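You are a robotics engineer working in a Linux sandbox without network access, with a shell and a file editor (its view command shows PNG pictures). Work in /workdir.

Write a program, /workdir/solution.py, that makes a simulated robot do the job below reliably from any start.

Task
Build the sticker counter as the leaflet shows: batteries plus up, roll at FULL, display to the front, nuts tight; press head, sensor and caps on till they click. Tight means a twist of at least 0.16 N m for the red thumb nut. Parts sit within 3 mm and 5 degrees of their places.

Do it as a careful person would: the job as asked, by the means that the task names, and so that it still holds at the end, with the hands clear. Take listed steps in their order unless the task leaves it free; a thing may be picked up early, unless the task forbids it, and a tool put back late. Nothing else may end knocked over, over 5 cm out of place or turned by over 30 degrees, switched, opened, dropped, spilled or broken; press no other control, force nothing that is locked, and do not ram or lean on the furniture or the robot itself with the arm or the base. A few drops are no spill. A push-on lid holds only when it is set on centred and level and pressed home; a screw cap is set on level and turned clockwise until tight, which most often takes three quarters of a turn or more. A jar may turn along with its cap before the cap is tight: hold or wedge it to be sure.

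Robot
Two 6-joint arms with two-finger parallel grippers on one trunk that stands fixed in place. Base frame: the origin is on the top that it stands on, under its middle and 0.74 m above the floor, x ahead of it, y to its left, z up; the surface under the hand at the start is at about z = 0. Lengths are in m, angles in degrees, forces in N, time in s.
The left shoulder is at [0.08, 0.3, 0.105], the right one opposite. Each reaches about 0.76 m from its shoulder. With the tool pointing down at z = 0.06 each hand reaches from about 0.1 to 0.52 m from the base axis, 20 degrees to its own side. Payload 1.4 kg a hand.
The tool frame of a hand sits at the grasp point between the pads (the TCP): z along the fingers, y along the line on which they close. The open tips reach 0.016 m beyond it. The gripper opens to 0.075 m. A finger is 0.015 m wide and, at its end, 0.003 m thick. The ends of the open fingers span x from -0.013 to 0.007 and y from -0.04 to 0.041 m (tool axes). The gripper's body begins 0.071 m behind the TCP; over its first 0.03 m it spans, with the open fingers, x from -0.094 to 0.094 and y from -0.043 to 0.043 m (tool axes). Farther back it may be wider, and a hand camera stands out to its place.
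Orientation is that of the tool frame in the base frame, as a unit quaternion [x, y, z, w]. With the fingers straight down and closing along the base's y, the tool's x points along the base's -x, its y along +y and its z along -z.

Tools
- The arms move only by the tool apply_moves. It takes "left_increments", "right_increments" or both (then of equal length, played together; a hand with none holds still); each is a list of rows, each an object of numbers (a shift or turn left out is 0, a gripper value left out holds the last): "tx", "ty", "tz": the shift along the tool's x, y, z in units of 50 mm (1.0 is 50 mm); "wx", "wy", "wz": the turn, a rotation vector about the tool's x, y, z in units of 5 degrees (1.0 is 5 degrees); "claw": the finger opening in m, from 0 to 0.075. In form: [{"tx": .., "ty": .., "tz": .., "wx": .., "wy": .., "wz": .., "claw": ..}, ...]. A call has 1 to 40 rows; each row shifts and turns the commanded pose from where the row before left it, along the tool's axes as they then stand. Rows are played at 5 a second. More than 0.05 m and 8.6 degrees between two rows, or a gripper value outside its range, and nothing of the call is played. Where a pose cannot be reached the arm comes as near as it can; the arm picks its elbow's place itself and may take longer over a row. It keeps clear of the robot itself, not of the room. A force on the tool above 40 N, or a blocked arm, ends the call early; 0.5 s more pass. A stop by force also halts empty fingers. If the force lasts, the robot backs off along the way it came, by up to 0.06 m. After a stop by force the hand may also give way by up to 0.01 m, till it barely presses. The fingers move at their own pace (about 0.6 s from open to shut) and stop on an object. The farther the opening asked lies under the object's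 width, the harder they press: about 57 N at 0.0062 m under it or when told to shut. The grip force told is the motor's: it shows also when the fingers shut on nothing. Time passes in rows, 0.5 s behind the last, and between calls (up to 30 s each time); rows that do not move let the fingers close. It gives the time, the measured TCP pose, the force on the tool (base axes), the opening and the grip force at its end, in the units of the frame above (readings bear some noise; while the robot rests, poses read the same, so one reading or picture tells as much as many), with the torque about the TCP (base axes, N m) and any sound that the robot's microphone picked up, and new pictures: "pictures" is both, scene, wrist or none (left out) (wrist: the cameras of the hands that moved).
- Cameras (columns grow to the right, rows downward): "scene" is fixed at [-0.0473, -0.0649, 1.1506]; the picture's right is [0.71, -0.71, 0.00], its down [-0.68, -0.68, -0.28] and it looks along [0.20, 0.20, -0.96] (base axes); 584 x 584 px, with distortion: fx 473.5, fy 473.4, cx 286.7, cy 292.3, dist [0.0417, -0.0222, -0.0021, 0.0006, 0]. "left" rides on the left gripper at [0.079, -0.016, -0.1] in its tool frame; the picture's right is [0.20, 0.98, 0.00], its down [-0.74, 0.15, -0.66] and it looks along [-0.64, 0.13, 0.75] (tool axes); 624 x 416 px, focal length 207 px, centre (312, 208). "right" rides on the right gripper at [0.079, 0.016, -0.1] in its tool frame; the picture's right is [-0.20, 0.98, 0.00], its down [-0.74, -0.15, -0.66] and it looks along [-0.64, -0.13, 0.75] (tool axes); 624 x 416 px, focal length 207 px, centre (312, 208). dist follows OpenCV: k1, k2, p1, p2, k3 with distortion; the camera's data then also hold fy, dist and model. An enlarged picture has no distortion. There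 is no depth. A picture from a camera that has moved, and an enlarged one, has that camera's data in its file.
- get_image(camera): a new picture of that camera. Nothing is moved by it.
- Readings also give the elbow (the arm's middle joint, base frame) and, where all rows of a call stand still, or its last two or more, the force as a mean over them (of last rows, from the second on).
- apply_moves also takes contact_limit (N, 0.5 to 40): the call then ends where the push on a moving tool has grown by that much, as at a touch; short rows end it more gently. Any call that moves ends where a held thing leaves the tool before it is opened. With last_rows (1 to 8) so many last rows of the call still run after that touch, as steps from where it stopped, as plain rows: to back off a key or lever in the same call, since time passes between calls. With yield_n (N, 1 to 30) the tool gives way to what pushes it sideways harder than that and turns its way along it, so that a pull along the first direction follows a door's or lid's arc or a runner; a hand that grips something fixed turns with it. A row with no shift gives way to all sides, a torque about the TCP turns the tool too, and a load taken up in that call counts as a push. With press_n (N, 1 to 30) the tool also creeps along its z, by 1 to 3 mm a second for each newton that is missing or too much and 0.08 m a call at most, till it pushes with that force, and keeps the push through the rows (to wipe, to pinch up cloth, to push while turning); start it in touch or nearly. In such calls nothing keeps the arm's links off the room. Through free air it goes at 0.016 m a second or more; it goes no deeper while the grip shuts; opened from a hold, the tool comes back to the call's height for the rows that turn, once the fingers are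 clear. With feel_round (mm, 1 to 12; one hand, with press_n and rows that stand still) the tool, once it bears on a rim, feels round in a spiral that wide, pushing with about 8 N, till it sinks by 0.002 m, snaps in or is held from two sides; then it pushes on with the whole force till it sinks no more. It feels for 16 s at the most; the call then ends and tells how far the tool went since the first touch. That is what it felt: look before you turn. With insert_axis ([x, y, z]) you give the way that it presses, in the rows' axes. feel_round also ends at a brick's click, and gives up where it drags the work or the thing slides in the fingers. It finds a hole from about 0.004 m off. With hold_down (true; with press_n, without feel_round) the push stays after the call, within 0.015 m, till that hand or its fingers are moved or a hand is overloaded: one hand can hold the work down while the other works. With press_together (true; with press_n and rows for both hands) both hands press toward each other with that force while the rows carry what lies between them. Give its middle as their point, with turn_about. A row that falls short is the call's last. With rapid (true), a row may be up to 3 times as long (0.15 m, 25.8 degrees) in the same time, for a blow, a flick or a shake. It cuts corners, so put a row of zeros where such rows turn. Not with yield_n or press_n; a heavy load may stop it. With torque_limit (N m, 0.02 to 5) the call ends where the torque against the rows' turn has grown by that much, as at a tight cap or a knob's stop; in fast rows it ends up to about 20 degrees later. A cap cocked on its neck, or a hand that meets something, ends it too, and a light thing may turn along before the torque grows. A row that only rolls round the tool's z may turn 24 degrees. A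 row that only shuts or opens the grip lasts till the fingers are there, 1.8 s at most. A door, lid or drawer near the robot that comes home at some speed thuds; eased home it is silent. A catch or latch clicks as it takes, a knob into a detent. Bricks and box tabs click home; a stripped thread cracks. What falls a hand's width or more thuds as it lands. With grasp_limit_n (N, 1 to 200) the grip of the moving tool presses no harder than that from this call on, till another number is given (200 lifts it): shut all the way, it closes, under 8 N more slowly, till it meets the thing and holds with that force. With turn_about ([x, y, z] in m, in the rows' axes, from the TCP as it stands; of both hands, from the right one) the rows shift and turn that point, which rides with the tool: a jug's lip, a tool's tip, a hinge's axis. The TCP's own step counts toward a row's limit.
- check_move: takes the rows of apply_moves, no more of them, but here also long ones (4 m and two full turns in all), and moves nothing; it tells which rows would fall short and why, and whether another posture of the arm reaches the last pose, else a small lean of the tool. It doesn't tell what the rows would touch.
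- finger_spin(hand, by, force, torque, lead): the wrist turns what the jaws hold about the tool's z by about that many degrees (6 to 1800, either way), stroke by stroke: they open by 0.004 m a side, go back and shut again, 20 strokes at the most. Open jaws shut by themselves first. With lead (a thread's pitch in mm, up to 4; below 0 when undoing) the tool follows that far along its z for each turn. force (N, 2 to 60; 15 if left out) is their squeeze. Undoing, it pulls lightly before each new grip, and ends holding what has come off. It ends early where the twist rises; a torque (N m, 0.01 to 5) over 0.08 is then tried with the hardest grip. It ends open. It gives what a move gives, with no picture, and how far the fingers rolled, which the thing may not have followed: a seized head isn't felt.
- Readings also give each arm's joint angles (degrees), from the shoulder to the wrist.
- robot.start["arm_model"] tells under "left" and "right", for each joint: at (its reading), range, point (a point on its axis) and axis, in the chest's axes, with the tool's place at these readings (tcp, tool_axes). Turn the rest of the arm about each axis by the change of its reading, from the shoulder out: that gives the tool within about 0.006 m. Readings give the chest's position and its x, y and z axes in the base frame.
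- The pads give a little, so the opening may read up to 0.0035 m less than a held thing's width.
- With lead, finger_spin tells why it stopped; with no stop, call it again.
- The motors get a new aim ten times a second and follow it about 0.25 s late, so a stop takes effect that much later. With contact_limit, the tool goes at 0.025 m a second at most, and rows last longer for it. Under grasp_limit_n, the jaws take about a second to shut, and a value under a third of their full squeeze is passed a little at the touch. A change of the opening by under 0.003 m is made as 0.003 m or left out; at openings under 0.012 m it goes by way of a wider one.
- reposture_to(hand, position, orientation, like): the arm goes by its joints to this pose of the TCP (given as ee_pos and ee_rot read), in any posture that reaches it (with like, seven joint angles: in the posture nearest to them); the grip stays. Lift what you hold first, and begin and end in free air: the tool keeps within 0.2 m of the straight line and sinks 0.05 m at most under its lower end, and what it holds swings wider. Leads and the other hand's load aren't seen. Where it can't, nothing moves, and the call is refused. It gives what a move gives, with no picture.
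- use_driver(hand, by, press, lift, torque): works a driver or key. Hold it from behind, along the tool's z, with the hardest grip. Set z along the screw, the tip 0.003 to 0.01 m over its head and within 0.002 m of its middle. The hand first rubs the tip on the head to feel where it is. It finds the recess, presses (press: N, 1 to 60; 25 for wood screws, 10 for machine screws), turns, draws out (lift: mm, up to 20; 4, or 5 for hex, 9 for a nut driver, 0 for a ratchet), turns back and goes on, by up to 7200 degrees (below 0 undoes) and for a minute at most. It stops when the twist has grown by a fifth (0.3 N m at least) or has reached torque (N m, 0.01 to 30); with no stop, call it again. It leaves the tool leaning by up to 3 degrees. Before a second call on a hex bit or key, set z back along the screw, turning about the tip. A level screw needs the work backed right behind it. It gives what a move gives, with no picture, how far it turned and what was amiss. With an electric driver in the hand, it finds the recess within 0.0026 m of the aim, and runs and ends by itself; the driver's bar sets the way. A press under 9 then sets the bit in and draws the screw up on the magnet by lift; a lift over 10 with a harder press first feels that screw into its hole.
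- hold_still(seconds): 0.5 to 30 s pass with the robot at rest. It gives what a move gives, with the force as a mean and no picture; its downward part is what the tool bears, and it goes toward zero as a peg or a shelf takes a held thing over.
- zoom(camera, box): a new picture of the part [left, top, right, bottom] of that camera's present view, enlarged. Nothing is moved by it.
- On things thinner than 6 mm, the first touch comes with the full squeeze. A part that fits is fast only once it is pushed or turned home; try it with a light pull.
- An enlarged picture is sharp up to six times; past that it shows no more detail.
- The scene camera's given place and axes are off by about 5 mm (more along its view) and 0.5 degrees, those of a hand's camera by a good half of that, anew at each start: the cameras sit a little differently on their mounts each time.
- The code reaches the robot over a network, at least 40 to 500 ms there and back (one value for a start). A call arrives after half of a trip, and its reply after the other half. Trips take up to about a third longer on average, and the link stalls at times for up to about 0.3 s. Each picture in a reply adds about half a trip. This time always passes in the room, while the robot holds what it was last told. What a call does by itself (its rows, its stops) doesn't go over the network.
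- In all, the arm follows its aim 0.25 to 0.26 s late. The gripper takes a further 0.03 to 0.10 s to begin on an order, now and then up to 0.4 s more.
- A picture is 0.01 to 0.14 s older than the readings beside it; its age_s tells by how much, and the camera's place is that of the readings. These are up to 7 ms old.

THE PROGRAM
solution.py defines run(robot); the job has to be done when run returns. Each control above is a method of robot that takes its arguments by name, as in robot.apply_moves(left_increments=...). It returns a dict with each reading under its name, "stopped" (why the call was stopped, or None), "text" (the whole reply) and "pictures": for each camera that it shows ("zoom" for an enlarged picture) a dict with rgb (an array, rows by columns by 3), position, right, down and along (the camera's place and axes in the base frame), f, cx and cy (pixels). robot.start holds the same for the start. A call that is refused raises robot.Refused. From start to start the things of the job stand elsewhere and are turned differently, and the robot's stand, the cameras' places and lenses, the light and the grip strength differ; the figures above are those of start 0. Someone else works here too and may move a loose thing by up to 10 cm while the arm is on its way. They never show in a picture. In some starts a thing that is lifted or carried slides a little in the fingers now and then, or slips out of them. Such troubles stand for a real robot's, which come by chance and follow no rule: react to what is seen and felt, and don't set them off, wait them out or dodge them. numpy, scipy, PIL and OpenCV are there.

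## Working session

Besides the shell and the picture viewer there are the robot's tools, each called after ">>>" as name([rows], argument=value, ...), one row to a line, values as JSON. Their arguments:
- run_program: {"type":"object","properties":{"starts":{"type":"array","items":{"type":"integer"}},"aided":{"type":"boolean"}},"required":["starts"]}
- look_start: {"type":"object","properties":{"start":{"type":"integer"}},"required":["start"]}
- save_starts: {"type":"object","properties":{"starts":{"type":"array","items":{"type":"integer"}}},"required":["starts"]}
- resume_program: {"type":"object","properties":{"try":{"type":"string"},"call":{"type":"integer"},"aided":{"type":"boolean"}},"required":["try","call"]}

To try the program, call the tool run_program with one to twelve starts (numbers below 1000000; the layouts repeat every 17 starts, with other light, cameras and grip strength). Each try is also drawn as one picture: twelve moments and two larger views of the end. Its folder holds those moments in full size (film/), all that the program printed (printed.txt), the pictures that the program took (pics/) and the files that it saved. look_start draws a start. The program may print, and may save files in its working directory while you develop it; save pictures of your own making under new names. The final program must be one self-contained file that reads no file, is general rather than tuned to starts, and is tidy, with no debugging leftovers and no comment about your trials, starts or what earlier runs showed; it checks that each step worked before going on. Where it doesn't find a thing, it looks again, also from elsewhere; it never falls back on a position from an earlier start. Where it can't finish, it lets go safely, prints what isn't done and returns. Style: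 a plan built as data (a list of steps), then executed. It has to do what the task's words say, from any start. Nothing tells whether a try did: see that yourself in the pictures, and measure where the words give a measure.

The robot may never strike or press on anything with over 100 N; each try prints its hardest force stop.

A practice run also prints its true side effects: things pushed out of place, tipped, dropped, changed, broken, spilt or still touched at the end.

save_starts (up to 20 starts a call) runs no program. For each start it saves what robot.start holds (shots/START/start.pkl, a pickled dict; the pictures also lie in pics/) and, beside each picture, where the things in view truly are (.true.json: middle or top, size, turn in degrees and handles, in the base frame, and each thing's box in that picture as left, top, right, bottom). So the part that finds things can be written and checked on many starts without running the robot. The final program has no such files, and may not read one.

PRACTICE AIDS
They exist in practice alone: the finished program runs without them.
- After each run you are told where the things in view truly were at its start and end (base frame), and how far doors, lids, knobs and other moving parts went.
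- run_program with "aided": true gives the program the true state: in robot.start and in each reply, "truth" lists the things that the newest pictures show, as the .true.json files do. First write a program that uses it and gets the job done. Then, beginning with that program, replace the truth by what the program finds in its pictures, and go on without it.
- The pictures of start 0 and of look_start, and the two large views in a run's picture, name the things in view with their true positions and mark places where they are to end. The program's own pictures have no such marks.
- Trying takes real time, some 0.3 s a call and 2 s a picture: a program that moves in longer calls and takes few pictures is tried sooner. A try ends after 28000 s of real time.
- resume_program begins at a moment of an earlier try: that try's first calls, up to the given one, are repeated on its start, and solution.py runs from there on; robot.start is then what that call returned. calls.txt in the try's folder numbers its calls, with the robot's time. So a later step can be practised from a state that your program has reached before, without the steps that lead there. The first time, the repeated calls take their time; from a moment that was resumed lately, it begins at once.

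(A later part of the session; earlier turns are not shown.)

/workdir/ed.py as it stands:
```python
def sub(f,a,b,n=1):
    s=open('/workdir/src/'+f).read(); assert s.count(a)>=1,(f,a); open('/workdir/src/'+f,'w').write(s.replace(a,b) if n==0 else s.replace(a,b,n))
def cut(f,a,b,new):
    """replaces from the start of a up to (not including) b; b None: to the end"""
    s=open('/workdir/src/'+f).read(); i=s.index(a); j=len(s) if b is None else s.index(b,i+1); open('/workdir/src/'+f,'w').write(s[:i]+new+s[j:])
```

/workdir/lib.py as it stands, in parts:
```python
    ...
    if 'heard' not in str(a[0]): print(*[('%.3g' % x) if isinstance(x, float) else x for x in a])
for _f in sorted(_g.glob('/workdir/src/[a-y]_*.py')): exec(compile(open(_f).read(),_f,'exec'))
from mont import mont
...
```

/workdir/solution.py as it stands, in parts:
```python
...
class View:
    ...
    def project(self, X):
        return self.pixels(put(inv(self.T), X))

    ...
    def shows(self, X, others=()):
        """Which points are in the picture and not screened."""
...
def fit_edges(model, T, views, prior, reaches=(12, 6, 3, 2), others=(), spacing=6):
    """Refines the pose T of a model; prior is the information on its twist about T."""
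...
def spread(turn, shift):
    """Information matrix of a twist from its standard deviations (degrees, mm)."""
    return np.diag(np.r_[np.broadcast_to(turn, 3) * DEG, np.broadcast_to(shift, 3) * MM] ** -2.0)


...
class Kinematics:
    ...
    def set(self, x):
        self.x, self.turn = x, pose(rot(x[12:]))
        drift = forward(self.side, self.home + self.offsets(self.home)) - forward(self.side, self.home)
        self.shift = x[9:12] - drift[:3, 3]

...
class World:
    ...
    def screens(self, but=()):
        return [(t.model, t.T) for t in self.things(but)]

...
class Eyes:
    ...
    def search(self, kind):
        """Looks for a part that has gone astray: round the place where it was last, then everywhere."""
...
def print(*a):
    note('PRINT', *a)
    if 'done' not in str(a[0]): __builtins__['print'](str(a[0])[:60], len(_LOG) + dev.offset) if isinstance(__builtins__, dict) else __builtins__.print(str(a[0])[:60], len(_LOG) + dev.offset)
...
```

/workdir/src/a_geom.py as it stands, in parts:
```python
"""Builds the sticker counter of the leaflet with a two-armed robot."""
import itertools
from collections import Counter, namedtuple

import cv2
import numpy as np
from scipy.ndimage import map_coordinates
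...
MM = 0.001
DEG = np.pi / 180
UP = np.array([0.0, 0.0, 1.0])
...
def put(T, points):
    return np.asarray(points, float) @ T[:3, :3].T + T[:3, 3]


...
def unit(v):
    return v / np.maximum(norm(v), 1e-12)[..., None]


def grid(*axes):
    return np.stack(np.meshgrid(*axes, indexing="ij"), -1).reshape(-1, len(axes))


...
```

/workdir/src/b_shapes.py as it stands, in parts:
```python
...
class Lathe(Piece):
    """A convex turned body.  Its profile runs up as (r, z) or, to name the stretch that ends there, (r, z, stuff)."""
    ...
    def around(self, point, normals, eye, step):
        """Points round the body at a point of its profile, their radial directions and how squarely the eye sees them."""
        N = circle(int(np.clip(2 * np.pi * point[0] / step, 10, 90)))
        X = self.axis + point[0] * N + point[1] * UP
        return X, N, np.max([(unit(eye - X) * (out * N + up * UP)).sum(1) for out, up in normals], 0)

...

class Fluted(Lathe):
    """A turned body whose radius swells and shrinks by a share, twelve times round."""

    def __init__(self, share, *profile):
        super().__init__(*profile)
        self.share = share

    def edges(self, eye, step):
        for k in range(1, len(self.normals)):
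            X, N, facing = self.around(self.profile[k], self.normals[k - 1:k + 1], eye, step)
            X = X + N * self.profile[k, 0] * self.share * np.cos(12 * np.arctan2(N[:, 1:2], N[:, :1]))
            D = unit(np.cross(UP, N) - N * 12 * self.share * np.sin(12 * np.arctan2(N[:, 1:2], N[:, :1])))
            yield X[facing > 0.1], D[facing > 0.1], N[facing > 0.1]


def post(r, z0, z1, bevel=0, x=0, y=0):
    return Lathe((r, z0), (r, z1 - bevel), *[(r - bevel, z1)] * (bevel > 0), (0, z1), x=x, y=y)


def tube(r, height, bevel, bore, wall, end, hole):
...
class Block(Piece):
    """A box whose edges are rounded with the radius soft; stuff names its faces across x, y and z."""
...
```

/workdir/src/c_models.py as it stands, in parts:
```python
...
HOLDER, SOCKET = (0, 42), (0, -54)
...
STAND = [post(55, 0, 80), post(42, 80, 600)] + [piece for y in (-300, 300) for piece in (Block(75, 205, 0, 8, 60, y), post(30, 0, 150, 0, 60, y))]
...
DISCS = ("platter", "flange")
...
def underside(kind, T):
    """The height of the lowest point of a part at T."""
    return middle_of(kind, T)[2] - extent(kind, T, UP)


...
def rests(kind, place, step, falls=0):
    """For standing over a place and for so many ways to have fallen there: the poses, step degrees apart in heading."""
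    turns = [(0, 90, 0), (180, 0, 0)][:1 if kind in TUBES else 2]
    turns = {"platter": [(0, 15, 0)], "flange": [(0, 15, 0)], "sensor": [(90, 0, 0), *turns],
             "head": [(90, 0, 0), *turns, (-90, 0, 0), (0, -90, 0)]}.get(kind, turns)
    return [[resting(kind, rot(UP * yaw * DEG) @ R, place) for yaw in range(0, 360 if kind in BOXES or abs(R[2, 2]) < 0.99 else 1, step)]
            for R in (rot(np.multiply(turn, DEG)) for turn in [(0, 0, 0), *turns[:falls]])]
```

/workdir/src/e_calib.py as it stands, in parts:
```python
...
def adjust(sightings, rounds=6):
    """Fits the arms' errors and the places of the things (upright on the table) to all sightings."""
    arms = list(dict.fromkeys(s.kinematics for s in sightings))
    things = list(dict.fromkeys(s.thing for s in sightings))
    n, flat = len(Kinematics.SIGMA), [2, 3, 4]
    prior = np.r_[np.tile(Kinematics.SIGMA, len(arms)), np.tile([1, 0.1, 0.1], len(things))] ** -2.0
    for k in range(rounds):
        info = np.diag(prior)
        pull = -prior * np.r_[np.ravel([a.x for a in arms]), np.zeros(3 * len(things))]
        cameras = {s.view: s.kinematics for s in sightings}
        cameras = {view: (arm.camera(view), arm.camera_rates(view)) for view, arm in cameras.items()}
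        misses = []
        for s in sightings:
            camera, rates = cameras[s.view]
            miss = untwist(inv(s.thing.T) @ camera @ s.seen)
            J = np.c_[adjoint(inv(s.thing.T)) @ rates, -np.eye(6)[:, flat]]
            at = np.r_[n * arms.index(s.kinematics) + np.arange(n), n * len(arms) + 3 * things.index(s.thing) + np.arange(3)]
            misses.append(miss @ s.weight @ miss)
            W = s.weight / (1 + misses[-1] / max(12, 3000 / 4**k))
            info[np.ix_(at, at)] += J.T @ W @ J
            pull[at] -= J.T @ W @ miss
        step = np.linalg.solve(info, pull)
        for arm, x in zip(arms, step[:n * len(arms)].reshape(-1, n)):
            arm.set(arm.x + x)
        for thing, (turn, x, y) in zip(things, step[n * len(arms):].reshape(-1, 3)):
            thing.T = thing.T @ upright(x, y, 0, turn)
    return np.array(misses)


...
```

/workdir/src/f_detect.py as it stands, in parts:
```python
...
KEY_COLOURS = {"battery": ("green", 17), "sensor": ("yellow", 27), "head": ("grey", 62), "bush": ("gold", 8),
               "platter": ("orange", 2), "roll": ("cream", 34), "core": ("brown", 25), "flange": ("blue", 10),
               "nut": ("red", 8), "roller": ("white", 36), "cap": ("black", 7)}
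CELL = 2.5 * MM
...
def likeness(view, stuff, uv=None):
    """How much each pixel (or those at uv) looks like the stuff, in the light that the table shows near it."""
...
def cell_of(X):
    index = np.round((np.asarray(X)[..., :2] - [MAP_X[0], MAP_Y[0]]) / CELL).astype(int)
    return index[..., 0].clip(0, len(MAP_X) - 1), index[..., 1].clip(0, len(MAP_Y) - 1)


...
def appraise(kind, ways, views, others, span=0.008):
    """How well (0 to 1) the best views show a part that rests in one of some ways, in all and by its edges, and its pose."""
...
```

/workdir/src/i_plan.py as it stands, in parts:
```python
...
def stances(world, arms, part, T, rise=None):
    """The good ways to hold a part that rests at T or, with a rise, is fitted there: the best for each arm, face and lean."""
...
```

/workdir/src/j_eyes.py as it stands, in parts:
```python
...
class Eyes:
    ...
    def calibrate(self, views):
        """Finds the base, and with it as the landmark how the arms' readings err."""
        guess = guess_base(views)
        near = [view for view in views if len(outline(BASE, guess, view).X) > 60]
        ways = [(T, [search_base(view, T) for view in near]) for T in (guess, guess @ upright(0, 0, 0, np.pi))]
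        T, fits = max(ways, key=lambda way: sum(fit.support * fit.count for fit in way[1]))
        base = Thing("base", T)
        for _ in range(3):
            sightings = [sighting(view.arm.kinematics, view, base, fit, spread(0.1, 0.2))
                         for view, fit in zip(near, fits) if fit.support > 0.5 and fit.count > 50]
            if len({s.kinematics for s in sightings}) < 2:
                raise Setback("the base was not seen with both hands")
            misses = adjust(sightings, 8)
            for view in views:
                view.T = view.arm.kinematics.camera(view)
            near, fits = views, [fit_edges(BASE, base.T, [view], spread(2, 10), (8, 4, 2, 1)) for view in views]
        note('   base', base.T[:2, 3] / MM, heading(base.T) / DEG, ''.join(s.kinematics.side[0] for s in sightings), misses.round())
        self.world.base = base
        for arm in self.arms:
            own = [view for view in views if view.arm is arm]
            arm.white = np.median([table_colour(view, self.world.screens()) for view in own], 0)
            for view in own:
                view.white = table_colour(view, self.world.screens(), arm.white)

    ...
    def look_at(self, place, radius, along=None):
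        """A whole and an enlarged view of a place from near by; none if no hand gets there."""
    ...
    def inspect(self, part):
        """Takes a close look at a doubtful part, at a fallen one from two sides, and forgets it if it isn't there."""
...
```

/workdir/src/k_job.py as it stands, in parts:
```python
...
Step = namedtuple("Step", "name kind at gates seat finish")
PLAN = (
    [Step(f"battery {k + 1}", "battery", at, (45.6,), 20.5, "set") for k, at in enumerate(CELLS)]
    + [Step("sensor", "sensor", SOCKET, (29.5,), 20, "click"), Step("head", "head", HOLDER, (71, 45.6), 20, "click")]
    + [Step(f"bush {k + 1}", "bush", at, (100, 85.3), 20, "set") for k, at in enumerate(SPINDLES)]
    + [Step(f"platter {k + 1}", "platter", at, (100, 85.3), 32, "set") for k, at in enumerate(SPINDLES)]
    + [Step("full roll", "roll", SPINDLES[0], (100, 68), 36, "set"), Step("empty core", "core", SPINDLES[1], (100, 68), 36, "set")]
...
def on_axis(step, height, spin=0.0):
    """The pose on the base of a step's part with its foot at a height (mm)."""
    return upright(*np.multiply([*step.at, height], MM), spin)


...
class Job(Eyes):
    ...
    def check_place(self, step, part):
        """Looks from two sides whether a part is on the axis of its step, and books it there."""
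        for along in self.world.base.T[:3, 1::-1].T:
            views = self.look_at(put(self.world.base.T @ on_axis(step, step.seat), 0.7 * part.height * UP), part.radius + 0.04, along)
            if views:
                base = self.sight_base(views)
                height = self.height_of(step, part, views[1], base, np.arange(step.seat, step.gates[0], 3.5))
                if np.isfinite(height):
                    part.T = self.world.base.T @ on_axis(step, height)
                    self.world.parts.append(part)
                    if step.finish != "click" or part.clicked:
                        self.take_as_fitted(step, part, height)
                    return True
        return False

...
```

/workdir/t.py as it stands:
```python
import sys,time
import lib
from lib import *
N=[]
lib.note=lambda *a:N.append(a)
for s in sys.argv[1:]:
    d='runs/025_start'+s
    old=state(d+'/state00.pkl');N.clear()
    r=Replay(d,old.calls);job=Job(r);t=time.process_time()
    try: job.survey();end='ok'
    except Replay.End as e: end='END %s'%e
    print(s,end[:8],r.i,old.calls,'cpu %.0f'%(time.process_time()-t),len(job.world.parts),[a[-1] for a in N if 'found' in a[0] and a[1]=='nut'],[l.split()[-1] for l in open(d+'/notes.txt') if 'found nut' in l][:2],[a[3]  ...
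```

```bash
cd /workdir; diff old/src_025/c_models.py src/c_models.py; diff old/src_025/f_detect.py src/f_detect.py; cat x3.py; cat rec.py
```

```text
68,70c68,70
<     "nut": Kind(2, [Lathe((0, 0), (4.2, 0, "hole"), (6.9, 0, "gold"), (6.9, 2.8), (0, 2.8)),
<                     Lathe((0, 2.8), (13.05, 2.8, "red"), (13.05, 12.6, "red"), (0, 12.6, "red")),
<                     Lathe((6.9, 12.6), (6.9, 13.2), (4.2, 13.2, "gold"), (0, 13.2, "hole"))], 13.2, 14),
---
>     "nut": Kind(2, [Lathe((0, 0), (4.35, 0, "hole"), (6.9, 0, "gold"), (6.9, 2.2), (0, 2.2)),
>                     Fluted(0.032, (0, 2.2), (12.57, 2.2, "red"), (13.33, 2.9), (13.33, 12.5, "red"), (12.57, 13.2), (0, 13.2, "red")),
>                     Lathe((6.92, 13.1), (6.92, 13.2), (4.36, 13.2, "gold"), (0, 13.2, "hole"))], 13.2, 14),
179,181c179,188
< def unspun(kind):
<     """Information that keeps a fit from spinning a round part."""
<     return spread([99, 99, 99 if kind in BOXES else 0.01], 99)
---
> def fit_part(kind, T, view, prior, reaches, others=(), spacing=4):
>     """Refines the pose T of a part in one view.  A round part keeps its spin, though a close view has to meet a nut's flutes."""
>     def fit(start, prior):
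>         return fit_edges(KINDS[kind].model, start, [view], prior, reaches, others, spacing)
> 
>     if kind != "nut" or not view.enlarged:
>         return fit(T, prior + spread([99, 99, 99 if kind in BOXES else 0.01], 99))
>     prior = prior - 0.99 * np.outer(prior[2], prior[2]) / prior[2, 2]
>     best = max((fit(T @ upright(0, 0, 0, spin * DEG), prior) for spin in (0, 10, -10)), key=lambda fit: fit.support)
>     return best._replace(T=best.T @ upright(0, 0, 0, -heading(inv(T) @ best.T)))
195c202
<     prior = A.T @ spread([tilt, tilt, 6], [3, 3, 3 if close else 1.5]) @ A + unspun(kind)
---
>     prior = A.T @ spread([tilt, tilt, 6], [3, 3, 3 if close else 1.5]) @ A
199,200c206,207
<             fit = max([fit] + [fit_edges(KINDS[kind].model, pose(rot(UP * turn), middle + by) @ shifted(T, -middle), [view], prior,
<                                          (4, 2, 1) if close else (1, 1), others, 3) for by in starts], key=lambda fit: fit.support)
---
>             fit = max([fit] + [fit_part(kind, pose(rot(UP * turn), middle + by) @ shifted(T, -middle), view, prior,
>                                         (4, 2, 1) if close else (1, 1), others, 3) for by in starts], key=lambda fit: fit.support)
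# drops every part once, at a random moment of its first carry
CHAINS = [[0, 1, 2, 3, 17], [4, 6, 8, 10, 5, 9], [14, 17, 15, 18, 12], [3, 2, 12, 17, 14]]
_dice = None; _armed = [False]
_follow = Arm.follow
def follow(self, joints, step, **options):
    if self.load is None or not _armed[0]: return _follow(self, joints, step, **options)
    _armed[0] = False
    aims, poses = [self.aim], forward(self.side, joints)
    for T, after in itertools.zip_longest(poses, poses[1:]):
        if after is None or len(line(aims[-1], after, step)) > 1: aims += line(aims[-1], T, step)
    n = int(_dice.integers(2, len(aims)))
    aims = aims[:n + 3]
    rows = [dict(zip(ROW_NAMES, (untwist(inv(a) @ b) / ROW_UNITS).tolist())) for a, b in zip(aims, aims[1:])][:40]
    rows[max(0, len(rows) - 3)]['claw'] = min(.075, self.width + .012)
    self.take(self.call('apply_moves', **{self.side + '_increments': rows})); self.aim = self.read
    self.stopped = 'left the tool'
    raise Setback('DROPPED')
Arm.follow = follow
def _run(robot):
    global _dice
    h = int(sum(robot.start['left_ee_pos'] + robot.start['right_ee_pos']) * 1e4 + .5); _dice = np.random.default_rng(h)
    job = Job(robot); job.survey(); dev.save(job, 0); failed = []

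    for k in CHAINS[h % 4]:
        step = PLAN[k]
        if k == 9: step = step._replace(seat=32, gates=(100,))
        if k == 12: step = step._replace(gates=(100,))
        note(step.name.upper()); _armed[0] = True
        if k == 9: PLAN_.append(step)
        if not job.persist(step): failed.append(step.name); job.leave()
        if len(_LOG) > 800: break
    job.leave(); dev.save(job, 20); print('FAILED', failed) if failed else print('ALL OK')
PLAN_ = PLAN
Job.tighten = lambda self, step: None

# ---- development recorder ----
import pickle as _pk, traceback as _tb, time as _time, resource as _res, os as _os
np.set_printoptions(precision=1, suppress=True, linewidth=200)
_LOG = []
_T0 = _time.monotonic()
_NOTES = []
def _strip(r):
    r = dict(r)
    if 'pictures' in r:
        r['pictures'] = {c: {k: v for k, v in p.items() if k != 'rgb'} for c, p in r['pictures'].items()}
    return r
def note(*a):
    _NOTES.append('[%d] ' % (len(_LOG) + dev.offset) + ' '.join(('%.3g' % x) if isinstance(x, float) else str(x) for x in a))
class _Rec:
    def __init__(s, robot):
        s._r = robot; s.start = robot.start; s.Refused = robot.Refused
    def __getattr__(s, name):
        def call(**kw):
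            if _time.monotonic() - _T0 > dev.WALL or _time.process_time() > dev.CPU: raise RuntimeError('WATCHDOG')
            try:
                r = getattr(s._r, name)(**kw)
            except s._r.Refused as e:
                _LOG.append((name, kw, 'REFUSED ' + str(e))); note('REFUSED', name, e); raise
            _LOG.append((name, kw, _strip(r)))
            return r
        return call
class _P(_pk.Pickler):
    def persistent_id(s, o):
        if isinstance(o, _Rec): return 'robot'
        if isinstance(o, type) and globals().get(o.__name__) is o and o.__module__ == __name__: return o.__name__
class dev:
    WALL = 5400; CPU = 1100; offset = 0; shown = 0; LAST = 20; STATE = None
    def show(view, things):
        im = np.ascontiguousarray(view.rgb.astype(np.uint8)[..., ::-1])
        for i, (m, T) in enumerate(things):
            for u in outline(m, T, view, 6, things[:i] + things[i + 1:]).uv: cv2.circle(im, tuple(np.round(u * 16).astype(int)), 12, [(255, 0, 255), (0, 255, 0), (255, 255, 0)][i % 3], -1, cv2.LINE_AA, 4)
        dev.shown += 1; cv2.imwrite('s%04d_%03d.jpg' % (len(_LOG) + dev.offset, dev.shown), im[::-1, ::-1])
    def save(job, k, name=None):
        job.done = k; job.calls = len(_LOG) + dev.offset; room, job.world.room = job.world.room, None
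        import gzip
        with gzip.open('state%02d.pkl' % (name or k), 'wb', 1) as f: _P(f).dump(job)
        job.world.room = room; note('state', name or k, 'cpu %.0f mem %d' % (_time.process_time(), _res.getrusage(0).ru_maxrss / 1000))
    def load(path, robot):
        import gzip
        class U(_pk.Unpickler):
            def persistent_load(s, name): return robot if name == 'robot' else globals()[name]
        job = U(gzip.open(path, 'rb')).load(); job.world.chart(); return job
    def resume(robot):
        for path in (dev.STATE or '').split():
            job = dev.load('/workdir/' + path, robot)
            if all(norm(a.read[:3, 3] - robot.start[a.side + '_ee_pos']) < .002 for a in job.arms): dev.offset = job.calls; return job
        assert robot.start['t'] < 1, 'no state fits'
    def setback(job, step, e):
        dev.count += 1
        note('SETBACK', e, [(a.T @ a.load.grip)[:3, 3] / MM for a in job.arms if a.load]); job.pending = e
        dev.save(job, PLAN.index(step), 30 + dev.count)
    count = 0; FAULTS = {}
def print(*a):
    note('PRINT', *a)
    if 'done' not in str(a[0]): __builtins__['print'](str(a[0])[:60], len(_LOG) + dev.offset) if isinstance(__builtins__, dict) else __builtins__.print(str(a[0])[:60], len(_LOG) + dev.offset)
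def _run(robot):
    job = dev.resume(robot) or Job(robot)
    if job.world.base is None:
        job.survey()
    failed = []
    for step in PLAN[job.__dict__.get('done', 0):dev.LAST]:
        e, job.pending = job.__dict__.get('pending'), None
        if e:
            try: job.recover(step, e)
            except Setback as e2: note('SETBACK in resumed recovery', e2)
        else: dev.save(job, PLAN.index(step))
        note(step.name.upper())
        if not job.persist(step):
            failed.append(step.name); job.leave()
            if len(failed) > 2: break
        job.pending = None
    job.leave()
    dev.save(job, dev.LAST); print('FAILED', failed) if failed else print('ALL OK')
def run(robot):
    try:
        _run(_Rec(robot))
    except Exception:
        note(_tb.format_exc()); print('CRASH', _tb.format_exc()[-70:])
    finally:
        _pk.dump((_strip(robot.start), _LOG), open('rec.pkl', 'wb'))
        open('notes.txt', 'w').write('\n'.join(_NOTES) + '\n')
```

```bash
cd /workdir; python3 - <<'E'
from ed import *
cut('b_shapes.py','class Fluted(Lathe):','def post(', '''class Fluted(Lathe):
    """A bevelled wheel whose radius swells and shrinks by a share, twelve times round.  From afar it looks plain."""

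    def __init__(self, r, z0, z1, bevel, share, stuff):
        super().__init__((0, z0), (r - bevel, z0, stuff), (r, z0 + bevel), (r, z1 - bevel, stuff), (r - bevel, z1), (0, z1, stuff))
        self.share, self.plain = share, Lathe(*grid([0, r - bevel / 3], [z0 + bevel, z1 - bevel])[[0, 2, 3, 1]])

    def edges(self, eye, step):
        if step > 1.8 * MM:
            yield from self.plain.edges(eye, step)
            return
        for k in range(1, len(self.normals)):
            X, N, facing = self.around(self.profile[k], self.normals[k - 1:k + 1], eye, step)
            X = X + N * self.profile[k, 0] * self.share * np.cos(12 * np.arctan2(N[:, 1:2], N[:, :1]))
            D = unit(np.cross(UP, N) - N * 12 * self.share * np.sin(12 * np.arctan2(N[:, 1:2], N[:, :1])))
            yield X[facing > 0.1], D[facing > 0.1], N[facing > 0.1]


''')
sub('c_models.py','Fluted(0.032, (0, 2.2), (12.57, 2.2, "red"), (13.33, 2.9), (13.33, 12.5, "red"), (12.57, 13.2), (0, 13.2, "red")),','Fluted(13.33, 2.2, 13.2, 0.73, 0.032, "red"),')
E
cat ed.py; sed -n '/^class Fluted/,/^def tube/p' src/b_shapes.py; time python3 t.py 49 50 51 56 59 60
```

```text
def sub(f,a,b,n=1):
    s=open('/workdir/src/'+f).read(); assert s.count(a)>=1,(f,a); open('/workdir/src/'+f,'w').write(s.replace(a,b) if n==0 else s.replace(a,b,n))
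def cut(f,a,b,new):
    """replaces from the start of a up to (not including) b; b None: to the end"""
    s=open('/workdir/src/'+f).read(); i=s.index(a); j=len(s) if b is None else s.index(b,i+1); open('/workdir/src/'+f,'w').write(s[:i]+new+s[j:])
class Fluted(Lathe):
    """A bevelled wheel whose radius swells and shrinks by a share, twelve times round.  From afar it looks plain."""

    def __init__(self, r, z0, z1, bevel, share, stuff):
        super().__init__((0, z0), (r - bevel, z0, stuff), (r, z0 + bevel), (r, z1 - bevel, stuff), (r - bevel, z1), (0, z1, stuff))
        self.share, self.plain = share, Lathe(*grid([0, r - bevel / 3], [z0 + bevel, z1 - bevel])[[0, 2, 3, 1]])

    def edges(self, eye, step):
        if step > 1.8 * MM:
            yield from self.plain.edges(eye, step)
            return
        for k in range(1, len(self.normals)):
            X, N, facing = self.around(self.profile[k], self.normals[k - 1:k + 1], eye, step)
            X = X + N * self.profile[k, 0] * self.share * np.cos(12 * np.arctan2(N[:, 1:2], N[:, :1]))
            D = unit(np.cross(UP, N) - N * 12 * self.share * np.sin(12 * np.arctan2(N[:, 1:2], N[:, :1])))
            yield X[facing > 0.1], D[facing > 0.1], N[facing > 0.1]


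def post(r, z0, z1, bevel=0, x=0, y=0):
    return Lathe((r, z0), (r, z1 - bevel), *[(r - bevel, z1)] * (bevel > 0), (0, z1), x=x, y=y)


def tube(r, height, bevel, bore, wall, end, hole):
49 ok 47 47 cpu 34 20 ['0.64', '0.58'] ['0.72', '0.68'] ['0.58 -> 0.67 sup 0.65']
50 ok 51 51 cpu 36 20 ['0.63', '0.45'] ['0.74', '0.54'] ['0.45 -> 0.67 sup 0.71']
51 ok 42 42 cpu 30 20 ['0.64', '0.62'] ['0.75', '0.72'] []
56 END  40 40 cpu 32 20 ['0.61', '0.59'] ['0.71', '0.69'] []
59 END  46 46 cpu 34 20 ['0.61', '0.60'] ['0.71', '0.71'] []
60 END  47 47 cpu 36 19 ['0.60', '0.58'] ['0.70', '0.68'] ['0.60 -> 0.00 sup 0.00']
real	3m15.022s
user	3m22.249s
sys	0m2.231s
```

```bash
cd /workdir; python3 - <<'E'
from ed import *
cut('b_shapes.py','class Fluted(Lathe):','def post(', '''class Fluted(Lathe):
    """A bevelled wheel on a hub; its radius swells and shrinks by a share, twelve times round.  From afar it looks plain."""

    def __init__(self, r, z0, z1, bevel, hub, share, stuff):
        super().__init__((hub, z0), (r - bevel, z0, stuff), (r, z0 + bevel), (r, z1 - bevel, stuff), (r - bevel, z1), (hub, z1, stuff))
        self.share, self.plain = share, Lathe(*grid([0, r - bevel / 3], [z0 + bevel, z1 - bevel])[[0, 2, 3, 1]])

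    def edges(self, eye, step):
        if step > 1.8 * MM:
            yield from self.plain.edges(eye, step)
            return
        for k in range(1, len(self.normals)):
            X, N, facing = self.around(self.profile[k], self.normals[k - 1:k + 1], eye, step)
            X = X + N * self.profile[k, 0] * self.share * np.cos(12 * np.arctan2(N[:, 1:2], N[:, :1]))
            D = unit(np.cross(UP, N) - N * 12 * self.share * np.sin(12 * np.arctan2(N[:, 1:2], N[:, :1])))
            yield X[facing > 0.1], D[facing > 0.1], N[facing > 0.1]


''')
sub('c_models.py','Fluted(13.33, 2.2, 13.2, 0.73, 0.032, "red"),','Fluted(13.33, 2.2, 13.2, 0.73, 6.9, 0.032, "red"),')
E
(python3 t.py 49 50 51 > /tmp/a.txt &  python3 t.py 56 59 60 > /tmp/b.txt; wait); cat /tmp/a.txt /tmp/b.txt
```

```text
49 ok 47 47 cpu 32 20 ['0.71', '0.66'] ['0.72', '0.68'] []
50 ok 51 51 cpu 36 20 ['0.71', '0.51'] ['0.74', '0.54'] ['0.51 -> 0.78 sup 0.71']
51 ok 42 42 cpu 32 20 ['0.72', '0.71'] ['0.75', '0.72'] []
56 ok 40 40 cpu 31 20 ['0.70', '0.67'] ['0.71', '0.69'] []
59 ok 46 46 cpu 31 20 ['0.69', '0.68'] ['0.71', '0.71'] []
60 ok 47 47 cpu 35 20 ['0.68', '0.66'] ['0.70', '0.68'] []
```

```bash
cd /workdir; grep -n "note(\|dev\.\|say(" src/*.py | cut -c1-150; python3 -c "import pyflakes" ; python3 -c "import pycodestyle"; python3 -c "import pylint"; awk 'length>130' src/*.py | grep -v "note(" | wc -l
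```

```text
src/f_detect.py:283:        note('   hollow %.0f %.0f sight %.1f' % (inner, outer, sight))
src/f_detect.py:286:    note('   ends %.1f %.1f' % (this, other))
src/g_arm.py:55:        if reply.get('heard'): note('    heard', reply['heard'])
src/g_arm.py:93:            note('   ', self.side, {k: v for k, v in options.items() if k != 'insert_axis'}, self.stopped, 'F', self.force)
src/g_arm.py:135:        note('   settled', _, (place - self.T[:3, 3]) / MM, 'bias', (self.aim - self.read)[:3, 3] / MM)
src/i_plan.py:74:    note('   route', k, 'short %.1f ends %.1f %.1f' % (best[0] / MM, gap[0] / MM, gap[-1] / MM))
src/i_plan.py:234:    note('   direct %.1f' % best.cost, len(starts), len(last))
src/i_plan.py:249:    note('   chosen %.1f' % best.cost, *[f'{arms[s.arm].side} f{s.face} {heading(s.rest @ s.tool) / DEG:.0f} {s.lean / DEG:.0f}' for
src/j_eyes.py:26:    note('   display', view.arm.side, side, '%.2f px %.0f' % (tones[0] - tones[1], pixels))
src/j_eyes.py:73:                note('   mount', arm.side, '%.2f' % best[0], (arm.kinematics.mount - arm.kinematics.told_mount)[:3, 3] / MM)
src/j_eyes.py:94:        note('   base', base.T[:2, 3] / MM, heading(base.T) / DEG, ''.join(s.kinematics.side[0] for s in sightings), misses.round())
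src/j_eyes.py:119:        note('   find base', [round(f.support, 2) for f in fits], fit.T[:3, 3] / MM, heading(fit.T) / DEG)
src/j_eyes.py:158:                    note('   found', kind, middle / MM, guess.T[:3, 2], '%.2f' % guess.score)
src/j_eyes.py:164:        note('   look at', place / MM, arm and arm.side)
src/j_eyes.py:180:            note('   inspect', kind, middle / MM, '%.2f -> %.2f sup %.2f' % (part.score, score, support), (middle_of(kind, T) - midd
src/j_eyes.py:181:            for view in views[-1:]: dev.show(view, [(part.model, T)])
src/j_eyes.py:255:        note('   head', head.T[:2, 3] / MM, heading(head.T) / DEG, 'evidence %.1f' % evidence)
src/k_job.py:62:        note('   hover', '0 sup %.2f' % fit.support, (fit.T - part.T)[:3, 3] / MM, untwist(inv(part.T) @ fit.T)[:3] / DEG)
src/k_job.py:63:        dev.show(view, [(part.model, fit.T)])
src/k_job.py:79:        note('   gripped', arm.width / MM, 'F', arm.force)
src/k_job.py:101:        note('   in hand', 'sup %.2f n %d' % (best[1].support, best[1].count), untwist(inv(pinch) @ inv(tool) @ best[1].T @ inv(part.
src/k_job.py:113:        dev.show(view, [(part.model, part.T)])
src/k_job.py:121:            note('   down at %.1f askew %.0f' % (underside(kind, arm.T @ part.grip) / MM, norm(askew) / DEG))
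src/k_job.py:148:        note('   base', 'sup %.2f n %d' % (best.support, best.count), untwist(inv(world.base.T) @ best.T) / np.repeat([DEG, MM], 3), 
src/k_job.py:149:        for view in views[1:]: dev.show(view, others[len(others) - len(held):] + [(model, best.T)])
src/k_job.py:176:        def say(what): off = inv(base @ on_axis(step, 0)) @ arm.T @ part.grip; note('   %s %.1f' % (what, height()), off[:2, 3] / MM,
src/k_job.py:184:                say('over')
src/k_job.py:187:                say('rubbed')
src/k_job.py:192:            say('stopped at')
src/k_job.py:195:                say('seen')
src/k_job.py:199:                say('pushed to')
src/k_job.py:224:        note('   placed', 'sup %.2f n %d col %.2f' % (fit.support, fit.count, match(part.kind, fit.T, np.zeros((1, 3)), view, others)
src/k_job.py:225:        dev.show(view, [(part.model, fit.T)])
src/k_job.py:256:        note('   strokes', arm.side, lean / DEG, spins[[0, -1]] / DEG)
src/k_job.py:282:            note('   stroke', reached, 'twist %.2f' % arm.twist, (arm.T - tool(3, spins[reached]))[:3, 3] / MM, arm.force)
src/k_job.py:375:                dev.setback(self, step, setback)
25Traceback (most recent call last):
  File "<string>", line 1, in <module>
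    import pyflakes
ModuleNotFoundError: No module named 'pyflakes'
Traceback (most recent call last):
  File "<string>", line 1, in <module>
    import pycodestyle
ModuleNotFoundError: No module named 'pycodestyle'
Traceback (most recent call last):
  File "<string>", line 1, in <module>
    import pylint
ModuleNotFoundError: No module named 'pylint'
```

```bash
cd /workdir; cat > final.py <<'E'
"""builds the tidy solution.py from src/ and reports unused names"""
import ast, glob, re, sys, collections
lines = ''.join(open(f).read() for f in sorted(glob.glob('/workdir/src/[a-y]_*.py'))).split('\n')
lines = [l for l in lines if not re.search(r'\bnote\(|\bdev\.|\bsay\(', l)]
s = '\n'.join(lines)
s = re.sub(r'\n+(# -{20,})', r'\n\n\n\1', s)
s = re.sub(r'\n{4,}', '\n\n\n', s).rstrip() + '\n'
out = sys.argv[1] if len(sys.argv) > 1 else '/workdir/solution.py'
open(out, 'w').write(s)
tree = ast.parse(s)
loads = collections.Counter(n.id for n in ast.walk(tree) if isinstance(n, ast.Name) and isinstance(n.ctx, ast.Load))
attrs = collections.Counter(n.attr for n in ast.walk(tree) if isinstance(n, ast.Attribute) and isinstance(n.ctx, ast.Load))
for n in tree.body:
    names = [n.name] if isinstance(n, (ast.FunctionDef, ast.ClassDef)) else [x.id for x in ast.walk(n) if isinstance(x, ast.Name) and isinstance(x.ctx, ast.Store)] if isinstance(n, ast.Assign) else [a.asname or a.name for a in n.names] if isinstance(n, (ast.Import, ast.ImportFrom)) else []
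    for name in names:
        if not loads[name] and name != 'run': print('unused global', name)
    if isinstance(n, ast.ClassDef):
        for m in n.body:
            if isinstance(m, ast.FunctionDef) and not attrs[m.name] and m.name != '__init__': print('unused method', n.name, m.name)
for name in {n.attr for n in ast.walk(tree) if isinstance(n, ast.Attribute) and isinstance(n.ctx, ast.Store)}:
    if not attrs[name]: print('unused attribute', name)
import builtins
defined = {x.id for x in ast.walk(tree) if isinstance(x, ast.Name) and isinstance(x.ctx, ast.Store)} | {x.name for x in ast.walk(tree) if isinstance(x, (ast.FunctionDef, ast.ClassDef, ast.ExceptHandler))} | {x.arg for x in ast.walk(tree) if isinstance(x, ast.arg)} | {a.asname or a.name for x in ast.walk(tree) if isinstance(x, (ast.Import, ast.ImportFrom)) for a in x.names} | set(dir(builtins))
print('undefined', set(loads) - defined)
for f in ast.walk(tree):
    if isinstance(f, ast.FunctionDef):
        ld = {x.id for x in ast.walk(f) if isinstance(x, ast.Name) and isinstance(x.ctx, ast.Load)}
        st = {x.id for x in ast.walk(f) if isinstance(x, ast.Name) and isinstance(x.ctx, ast.Store)} | {a.arg for a in f.args.args}
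        if st - ld - {'_', 'self'}: print('unused local', f.name, st - ld - {'_', 'self'})
print(len(s.split('\n')), 'lines; longest', max(map(len, s.split('\n'))))
E
python3 final.py /tmp/tidy.py; awk 'length>132 {print FNR": "length}' /tmp/tidy.py | tr '\n' ' '; grep -n "def height" -A6 /tmp/tidy.py | head -12
```

```text
undefined set()
unused local edges {'step', 'eye'}
unused local skin {'step', 'eye'}
unused local edges {'eye'}
unused local edges {'eye'}
unused local calibrate {'misses'}
2336 lines; longest 146
247: 135 372: 134 401: 136 413: 146 426: 134 503: 137 1036: 139 1448: 133 1463: 134 1548: 134 1614: 133 1657: 133 1691: 134 1880: 133 1904: 133 1910: 136 2251: 134 2118:        def height():
2119-            return put(inv(base), (arm.T @ part.grip)[:3, 3])[2] / MM
2120-
2121-        while misses < 15 and jams < 4:
2122-            last = len(gates) == 1
2123-            if misses % 5 < 2:
2124-                arm.move(tool(gates[0] + 3))
--
2157:    def height_of(self, step, part, view, base, heights):
2158-        """The height (mm), near one of the heights, at which a view shows a part in a step's place; infinite if it doesn't."""
2159-        others = self.world.screens([part])
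2160-        prior = spread([0.3, 0.3, 1], [0.8, 0.8, 3])
```

```bash
cd /workdir; python3 - <<'E'
from ed import *
sub('e_calib.py','        misses = []\n','')
sub('e_calib.py','''            misses.append(miss @ s.weight @ miss)
            W = s.weight / (1 + misses[-1] / max(12, 3000 / 4**k))''','''            W = s.weight / (1 + miss @ s.weight @ miss / max(12, 3000 / 4**k))''')
sub('e_calib.py','    return np.array(misses)\n','')
sub('j_eyes.py','misses = adjust(sightings, 8)','adjust(sightings, 8)')
sub('j_eyes.py',", misses.round())",")")
E
grep -n "adjust(" src/*.py; awk 'length>130 {print FILENAME":"FNR": "$0}' src/*.py | grep -v "note(\|dev\.\|say("
```

```text
src/e_calib.py:79:def adjust(sightings, rounds=6):
src/j_eyes.py:90:            adjust(sightings, 8)
src/b_shapes.py:91:         super().__init__((hub, z0), (r - bevel, z0, stuff), (r, z0 + bevel), (r, z1 - bevel, stuff), (r - bevel, z1), (hub, z1, stuff))
src/c_models.py:9: BASE = [Block(279.4, 149.1, 2.1, 20, soft=3.7, dark=True), Block(45.8, 21.9, 20, 45.6, *HOLDER), Block(28.6, 32.7, 20, 29.5, *SOCKET)]
src/c_models.py:38:     fingers = [grid(np.linspace(back, 6.5, 3 + int(-back / 10)), k * (width / 2 / MM + np.linspace(0, thick, 2 + int(thick / 15))), [z])
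src/c_models.py:50: STAND = [post(55, 0, 80), post(42, 80, 600)] + [piece for y in (-300, 300) for piece in (Block(75, 205, 0, 8, 60, y), post(30, 0, 150, 0, 60, y))]
src/c_models.py:60:                      Wire([(24.4, 12.5, 0), (24.4, -12.5, 0), (-24.4, -12.5, 0), (-24.4, 12.5, 0), (24.4, 12.5, 0)], UP)], 62, 32),
src/c_models.py:63:                         Lathe((0, 4), (12.25, 4), (12.25, 34, "orange"), (10.25, 36), (5.2, 36, "orange"), (0, 36, "hole"))], 36, 45),
src/c_models.py:140:     return [[resting(kind, rot(UP * yaw * DEG) @ R, place) for yaw in range(0, 360 if kind in BOXES or abs(R[2, 2]) < 0.99 else 1, step)]
src/f_detect.py:145:     """How well (0 to 1) a view shows a part at T moved by each shift: in all, and by its edges alone; and how much of it shows."""
src/f_detect.py:163:         scores.append(np.minimum((1 - likeness(view, KEY_COLOURS[kind][0], view.project(rim + shifts[:, None])).mean(1)) / 0.95, 1))
src/f_detect.py:257:     votes = chance * (cv2.GaussianBlur(votes, (0, 0), 0.6 * min(radius, 0.03) / CELL) - cv2.GaussianBlur(votes, (0, 0), 2 * radius / CELL))
src/i_plan.py:44:         for a, b in ((0, 0), (1, 1), (2, 2), (0, 2), (2, 0), (3, 3), (1, 3), (3, 1), (4, 4), (5, 5), (6, 2), (2, 6), (6, 6), (7, 7)):
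src/i_plan.py:59:         legs = [np.linspace(p, q, 1 + int(np.ceil(abs(q - p).max() / (2 * DEG))))[1:] for p, q in zip([start, *stops], [*stops, end])]
src/i_plan.py:98:             + ((q[:, 0, 2] - 137 * DEG).clip(0) / (3 * DEG)) ** 2 + (q[:, 0, 4] / (35 * DEG)) ** 2 + (q[:, 0, 5] / (160 * DEG)) ** 2
src/i_plan.py:145:             costs = stance_costs(world, arm, np.concatenate(poses), rise or lift_of(kind, T), opening, [part]).reshape(len(leans), -1)
src/i_plan.py:211:              for way in rests(part.kind, spot, 30, 5 * (tipped and k < 2 and part.kind not in DISCS)) for T in way if T[2, 2] > -0.5]
src/i_plan.py:256:     back = [stances(world, arms, part, origin)] if underside(part.kind, origin) < 0.01 and world.bare[cell_of(origin[:3, 3])] else []
src/i_plan.py:290:     poses = np.array([pose(tool_rot(yaw, lean), place * [1, 1, 0] + rot(UP * yaw) @ [-back, 0, z]) for yaw, lean, back, z in choices])
src/j_eyes.py:179:             score, support, T = appraise(kind, [[T], *rests(kind, place, 10, 5 * fallen)], views[1::2], world.screens([part]), 0.015)
src/j_eyes.py:205:             newest, place, looks = [view for part in doubtful for view in self.inspect(part)], None, looks - (0.5 if doubtful else 1)
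src/j_eyes.py:211:                     unseen = (0.1 + (~world.bare & grown(world.bare, 0.025))) * (1.02 - world.seen) ** 2 * np.where(world.broad, 0.1, 1)
src/k_job.py:13:     + [Step("full roll", "roll", SPINDLES[0], (100, 68), 36, "set"), Step("empty core", "core", SPINDLES[1], (100, 68), 36, "set")]
src/k_job.py:144:             rough = fit_edges(model, T, views[:1], spread(leeway, 4 * leeway), (8, 4, 2) if leeway == 1 else (20, 12, 6, 3), others)
src/k_job.py:165:         """Threads the held part through its gates till it is home or sure to slide there.  Returns the base's pose as last seen."""
src/k_job.py:276:             aims = [arm.aim_for(tool(2.5 - PITCH * turn / (2 * np.pi), spins[0] - turn)) for turn in turns[turns <= np.ptp(spins)]]
src/k_job.py:316:             views = self.look_at(put(self.world.base.T @ on_axis(step, step.seat), 0.7 * part.height * UP), part.radius + 0.04, along)
```

```bash
cd /workdir; cp -r src /tmp/src_before; python3 - <<'E'
from ed import *
sub('e_calib.py','def adjust(sightings, rounds=6):','def adjust(sightings, rounds):')
sub('b_shapes.py','''        super().__init__((hub, z0), (r - bevel, z0, stuff), (r, z0 + bevel), (r, z1 - bevel, stuff), (r - bevel, z1), (hub, z1, stuff))''',
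'''        super().__init__((hub, z0), (r - bevel, z0, stuff), (r, z0 + bevel),
                         (r, z1 - bevel, stuff), (r - bevel, z1), (hub, z1, stuff))''')
sub('c_models.py','''dark=True), Block(45.8, 21.9, 20, 45.6, *HOLDER), Block''','''dark=True),
        Block(45.8, 21.9, 20, 45.6, *HOLDER), Block''')
sub('c_models.py','''3 + int(-back / 10)), k * (width''','''3 + int(-back / 10)),
                    k * (width''')
sub('c_models.py','''post(42, 80, 600)] + [piece''','''post(42, 80, 600)]
STAND += [piece''')
sub('c_models.py','''(24.4, 12.5, 0)], UP)], 62, 32),''','''(24.4, 12.5, 0)], UP)],
                 62, 32),''')
sub('c_models.py','''(0, 36, "hole"))], 36, 45),''','''(0, 36, "hole"))],
                    36, 45),''')
sub('c_models.py','''@ R, place) for yaw in range''','''@ R, place)
             for yaw in range''')
sub('f_detect.py','''    """How well (0 to 1) a view shows a part at T moved by each shift: in all, and by its edges alone; and how much of it shows."""''',
'''    """How well (0 to 1) a view shows a part at T moved by each shift, in all and by its edges; and how much of it shows."""''')
sub('f_detect.py','''        scores.append(np.minimum((1 - likeness(view, KEY_COLOURS[kind][0], view.project(rim + shifts[:, None])).mean(1)) / 0.95, 1))''',
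'''        beyond = likeness(view, KEY_COLOURS[kind][0], view.project(rim + shifts[:, None]))
        scores.append(np.minimum((1 - beyond.mean(1)) / 0.95, 1))''')
sub('f_detect.py','''    votes = chance * (cv2.GaussianBlur(votes, (0, 0), 0.6 * min(radius, 0.03) / CELL) - cv2.GaussianBlur(votes, (0, 0), 2 * radius / CELL))''',
'''    near, wide = (cv2.GaussianBlur(votes, (0, 0), blur / CELL) for blur in (0.6 * min(radius, 0.03), 2 * radius))
    votes = chance * (near - wide)''')
sub('i_plan.py','''(3, 1), (4, 4), (5, 5), (6, 2)''','''(3, 1), (4, 4),
                     (5, 5), (6, 2)''')
sub('i_plan.py','''[1:] for p, q in zip([start, *stops]''','''[1:]
                for p, q in zip([start, *stops]''')
sub('i_plan.py','''(3 * DEG)) ** 2 + (q[:, 0, 4]''','''(3 * DEG)) ** 2
            + (q[:, 0, 4]''')
sub('i_plan.py','''opening, [part]).reshape(len(leans), -1)
            costs += (leans''','''opening, [part])
            costs = costs.reshape(len(leans), -1) + (leans''')
sub('i_plan.py','''not in DISCS)) for T in way''','''not in DISCS))
             for T in way''')
sub('i_plan.py','''    back = [stances(world, arms, part, origin)] if underside(part.kind, origin) < 0.01 and world.bare[cell_of(origin[:3, 3])] else []''',
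'''    from_table = underside(part.kind, origin) < 0.01 and world.bare[cell_of(origin[:3, 3])]
    back = [stances(world, arms, part, origin)] if from_table else []''')
sub('i_plan.py','''[-back, 0, z]) for yaw, lean''','''[-back, 0, z])
                      for yaw, lean''')
sub('j_eyes.py','''            score, support, T = appraise(kind, [[T], *rests(kind, place, 10, 5 * fallen)], views[1::2], world.screens([part]), 0.015)''',
'''            ways = [[T], *rests(kind, place, 10, 5 * fallen)]
            score, support, T = appraise(kind, ways, views[1::2], world.screens([part]), 0.015)''')
sub('j_eyes.py','''            newest, place, looks = [view for part in doubtful for view in self.inspect(part)], None, looks - (0.5 if doubtful else 1)
            views = views + newest''','''            newest, place = [view for part in doubtful for view in self.inspect(part)], None
            views, looks = views + newest, looks - (0.5 if doubtful else 1)''')
sub('j_eyes.py','''(1.02 - world.seen) ** 2 * np.where(world.broad, 0.1, 1)''','''(1.02 - world.seen) ** 2
                    unseen *= np.where(world.broad, 0.1, 1)''')
sub('k_job.py','''36, "set"), Step("empty core"''','''36, "set"),
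       Step("empty core"''')
sub('k_job.py','''            rough = fit_edges(model, T, views[:1], spread(leeway, 4 * leeway), (8, 4, 2) if leeway == 1 else (20, 12, 6, 3), others)''',
'''            reaches = (8, 4, 2) if leeway == 1 else (20, 12, 6, 3)
            rough = fit_edges(model, T, views[:1], spread(leeway, 4 * leeway), reaches, others)''')
sub('k_job.py','''sure to slide there.  Returns the base's pose as last seen."""''','''sure to slide there.  Returns the base as last seen."""''')
sub('k_job.py','''spins[0] - turn)) for turn in turns[''','''spins[0] - turn))
                    for turn in turns[''')
sub('k_job.py','''        for along in self.world.base.T[:3, 1::-1].T:
            views = self.look_at(put(self.world.base.T @ on_axis(step, step.seat), 0.7 * part.height * UP), part.radius + 0.04, along)''',
'''        place = put(self.world.base.T @ on_axis(step, step.seat), 0.7 * part.height * UP)
        for along in self.world.base.T[:3, 1::-1].T:
            views = self.look_at(place, part.radius + 0.04, along)''')
sub('a_geom.py','''"""Builds the sticker counter of the leaflet with a two-armed robot."""''','''"""Builds the sticker counter of the leaflet with a two-armed robot.

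The hand cameras survey the table; the base serves as the landmark by which the arms' readings are corrected.  Then the
steps of PLAN are done in order.  Each part is picked up, measured in the fingers together with the base, threaded on,
pressed or screwed home where the step says so, and looked at in its place.  After a setback the part is sought anew.
"""''')
E
python3 final.py; grep -c . solution.py; grep -n -i "trial\|start [0-9]\|run [0-9]\|open(\|debug" solution.py; cp -r src old/src_026; python3 t.py 51; cat smoke.py | head -30
```

```text
undefined set()
unused local edges {'eye', 'step'}
unused local skin {'eye', 'step'}
unused local edges {'eye'}
unused local edges {'eye'}
2359 lines; longest 130
1931
51 ok 42 42 cpu 31 20 ['0.72', '0.71'] ['0.75', '0.72'] []
from lib import *
import sys,time
r=Replay(sys.argv[1]);t=time.time()
try: run(r) if 0 else (lambda j:(j.survey(),[j.fit(s) for s in PLAN]))(Job(r))
except Replay.End as e: print('end',e,r.i,time.time()-t)
```

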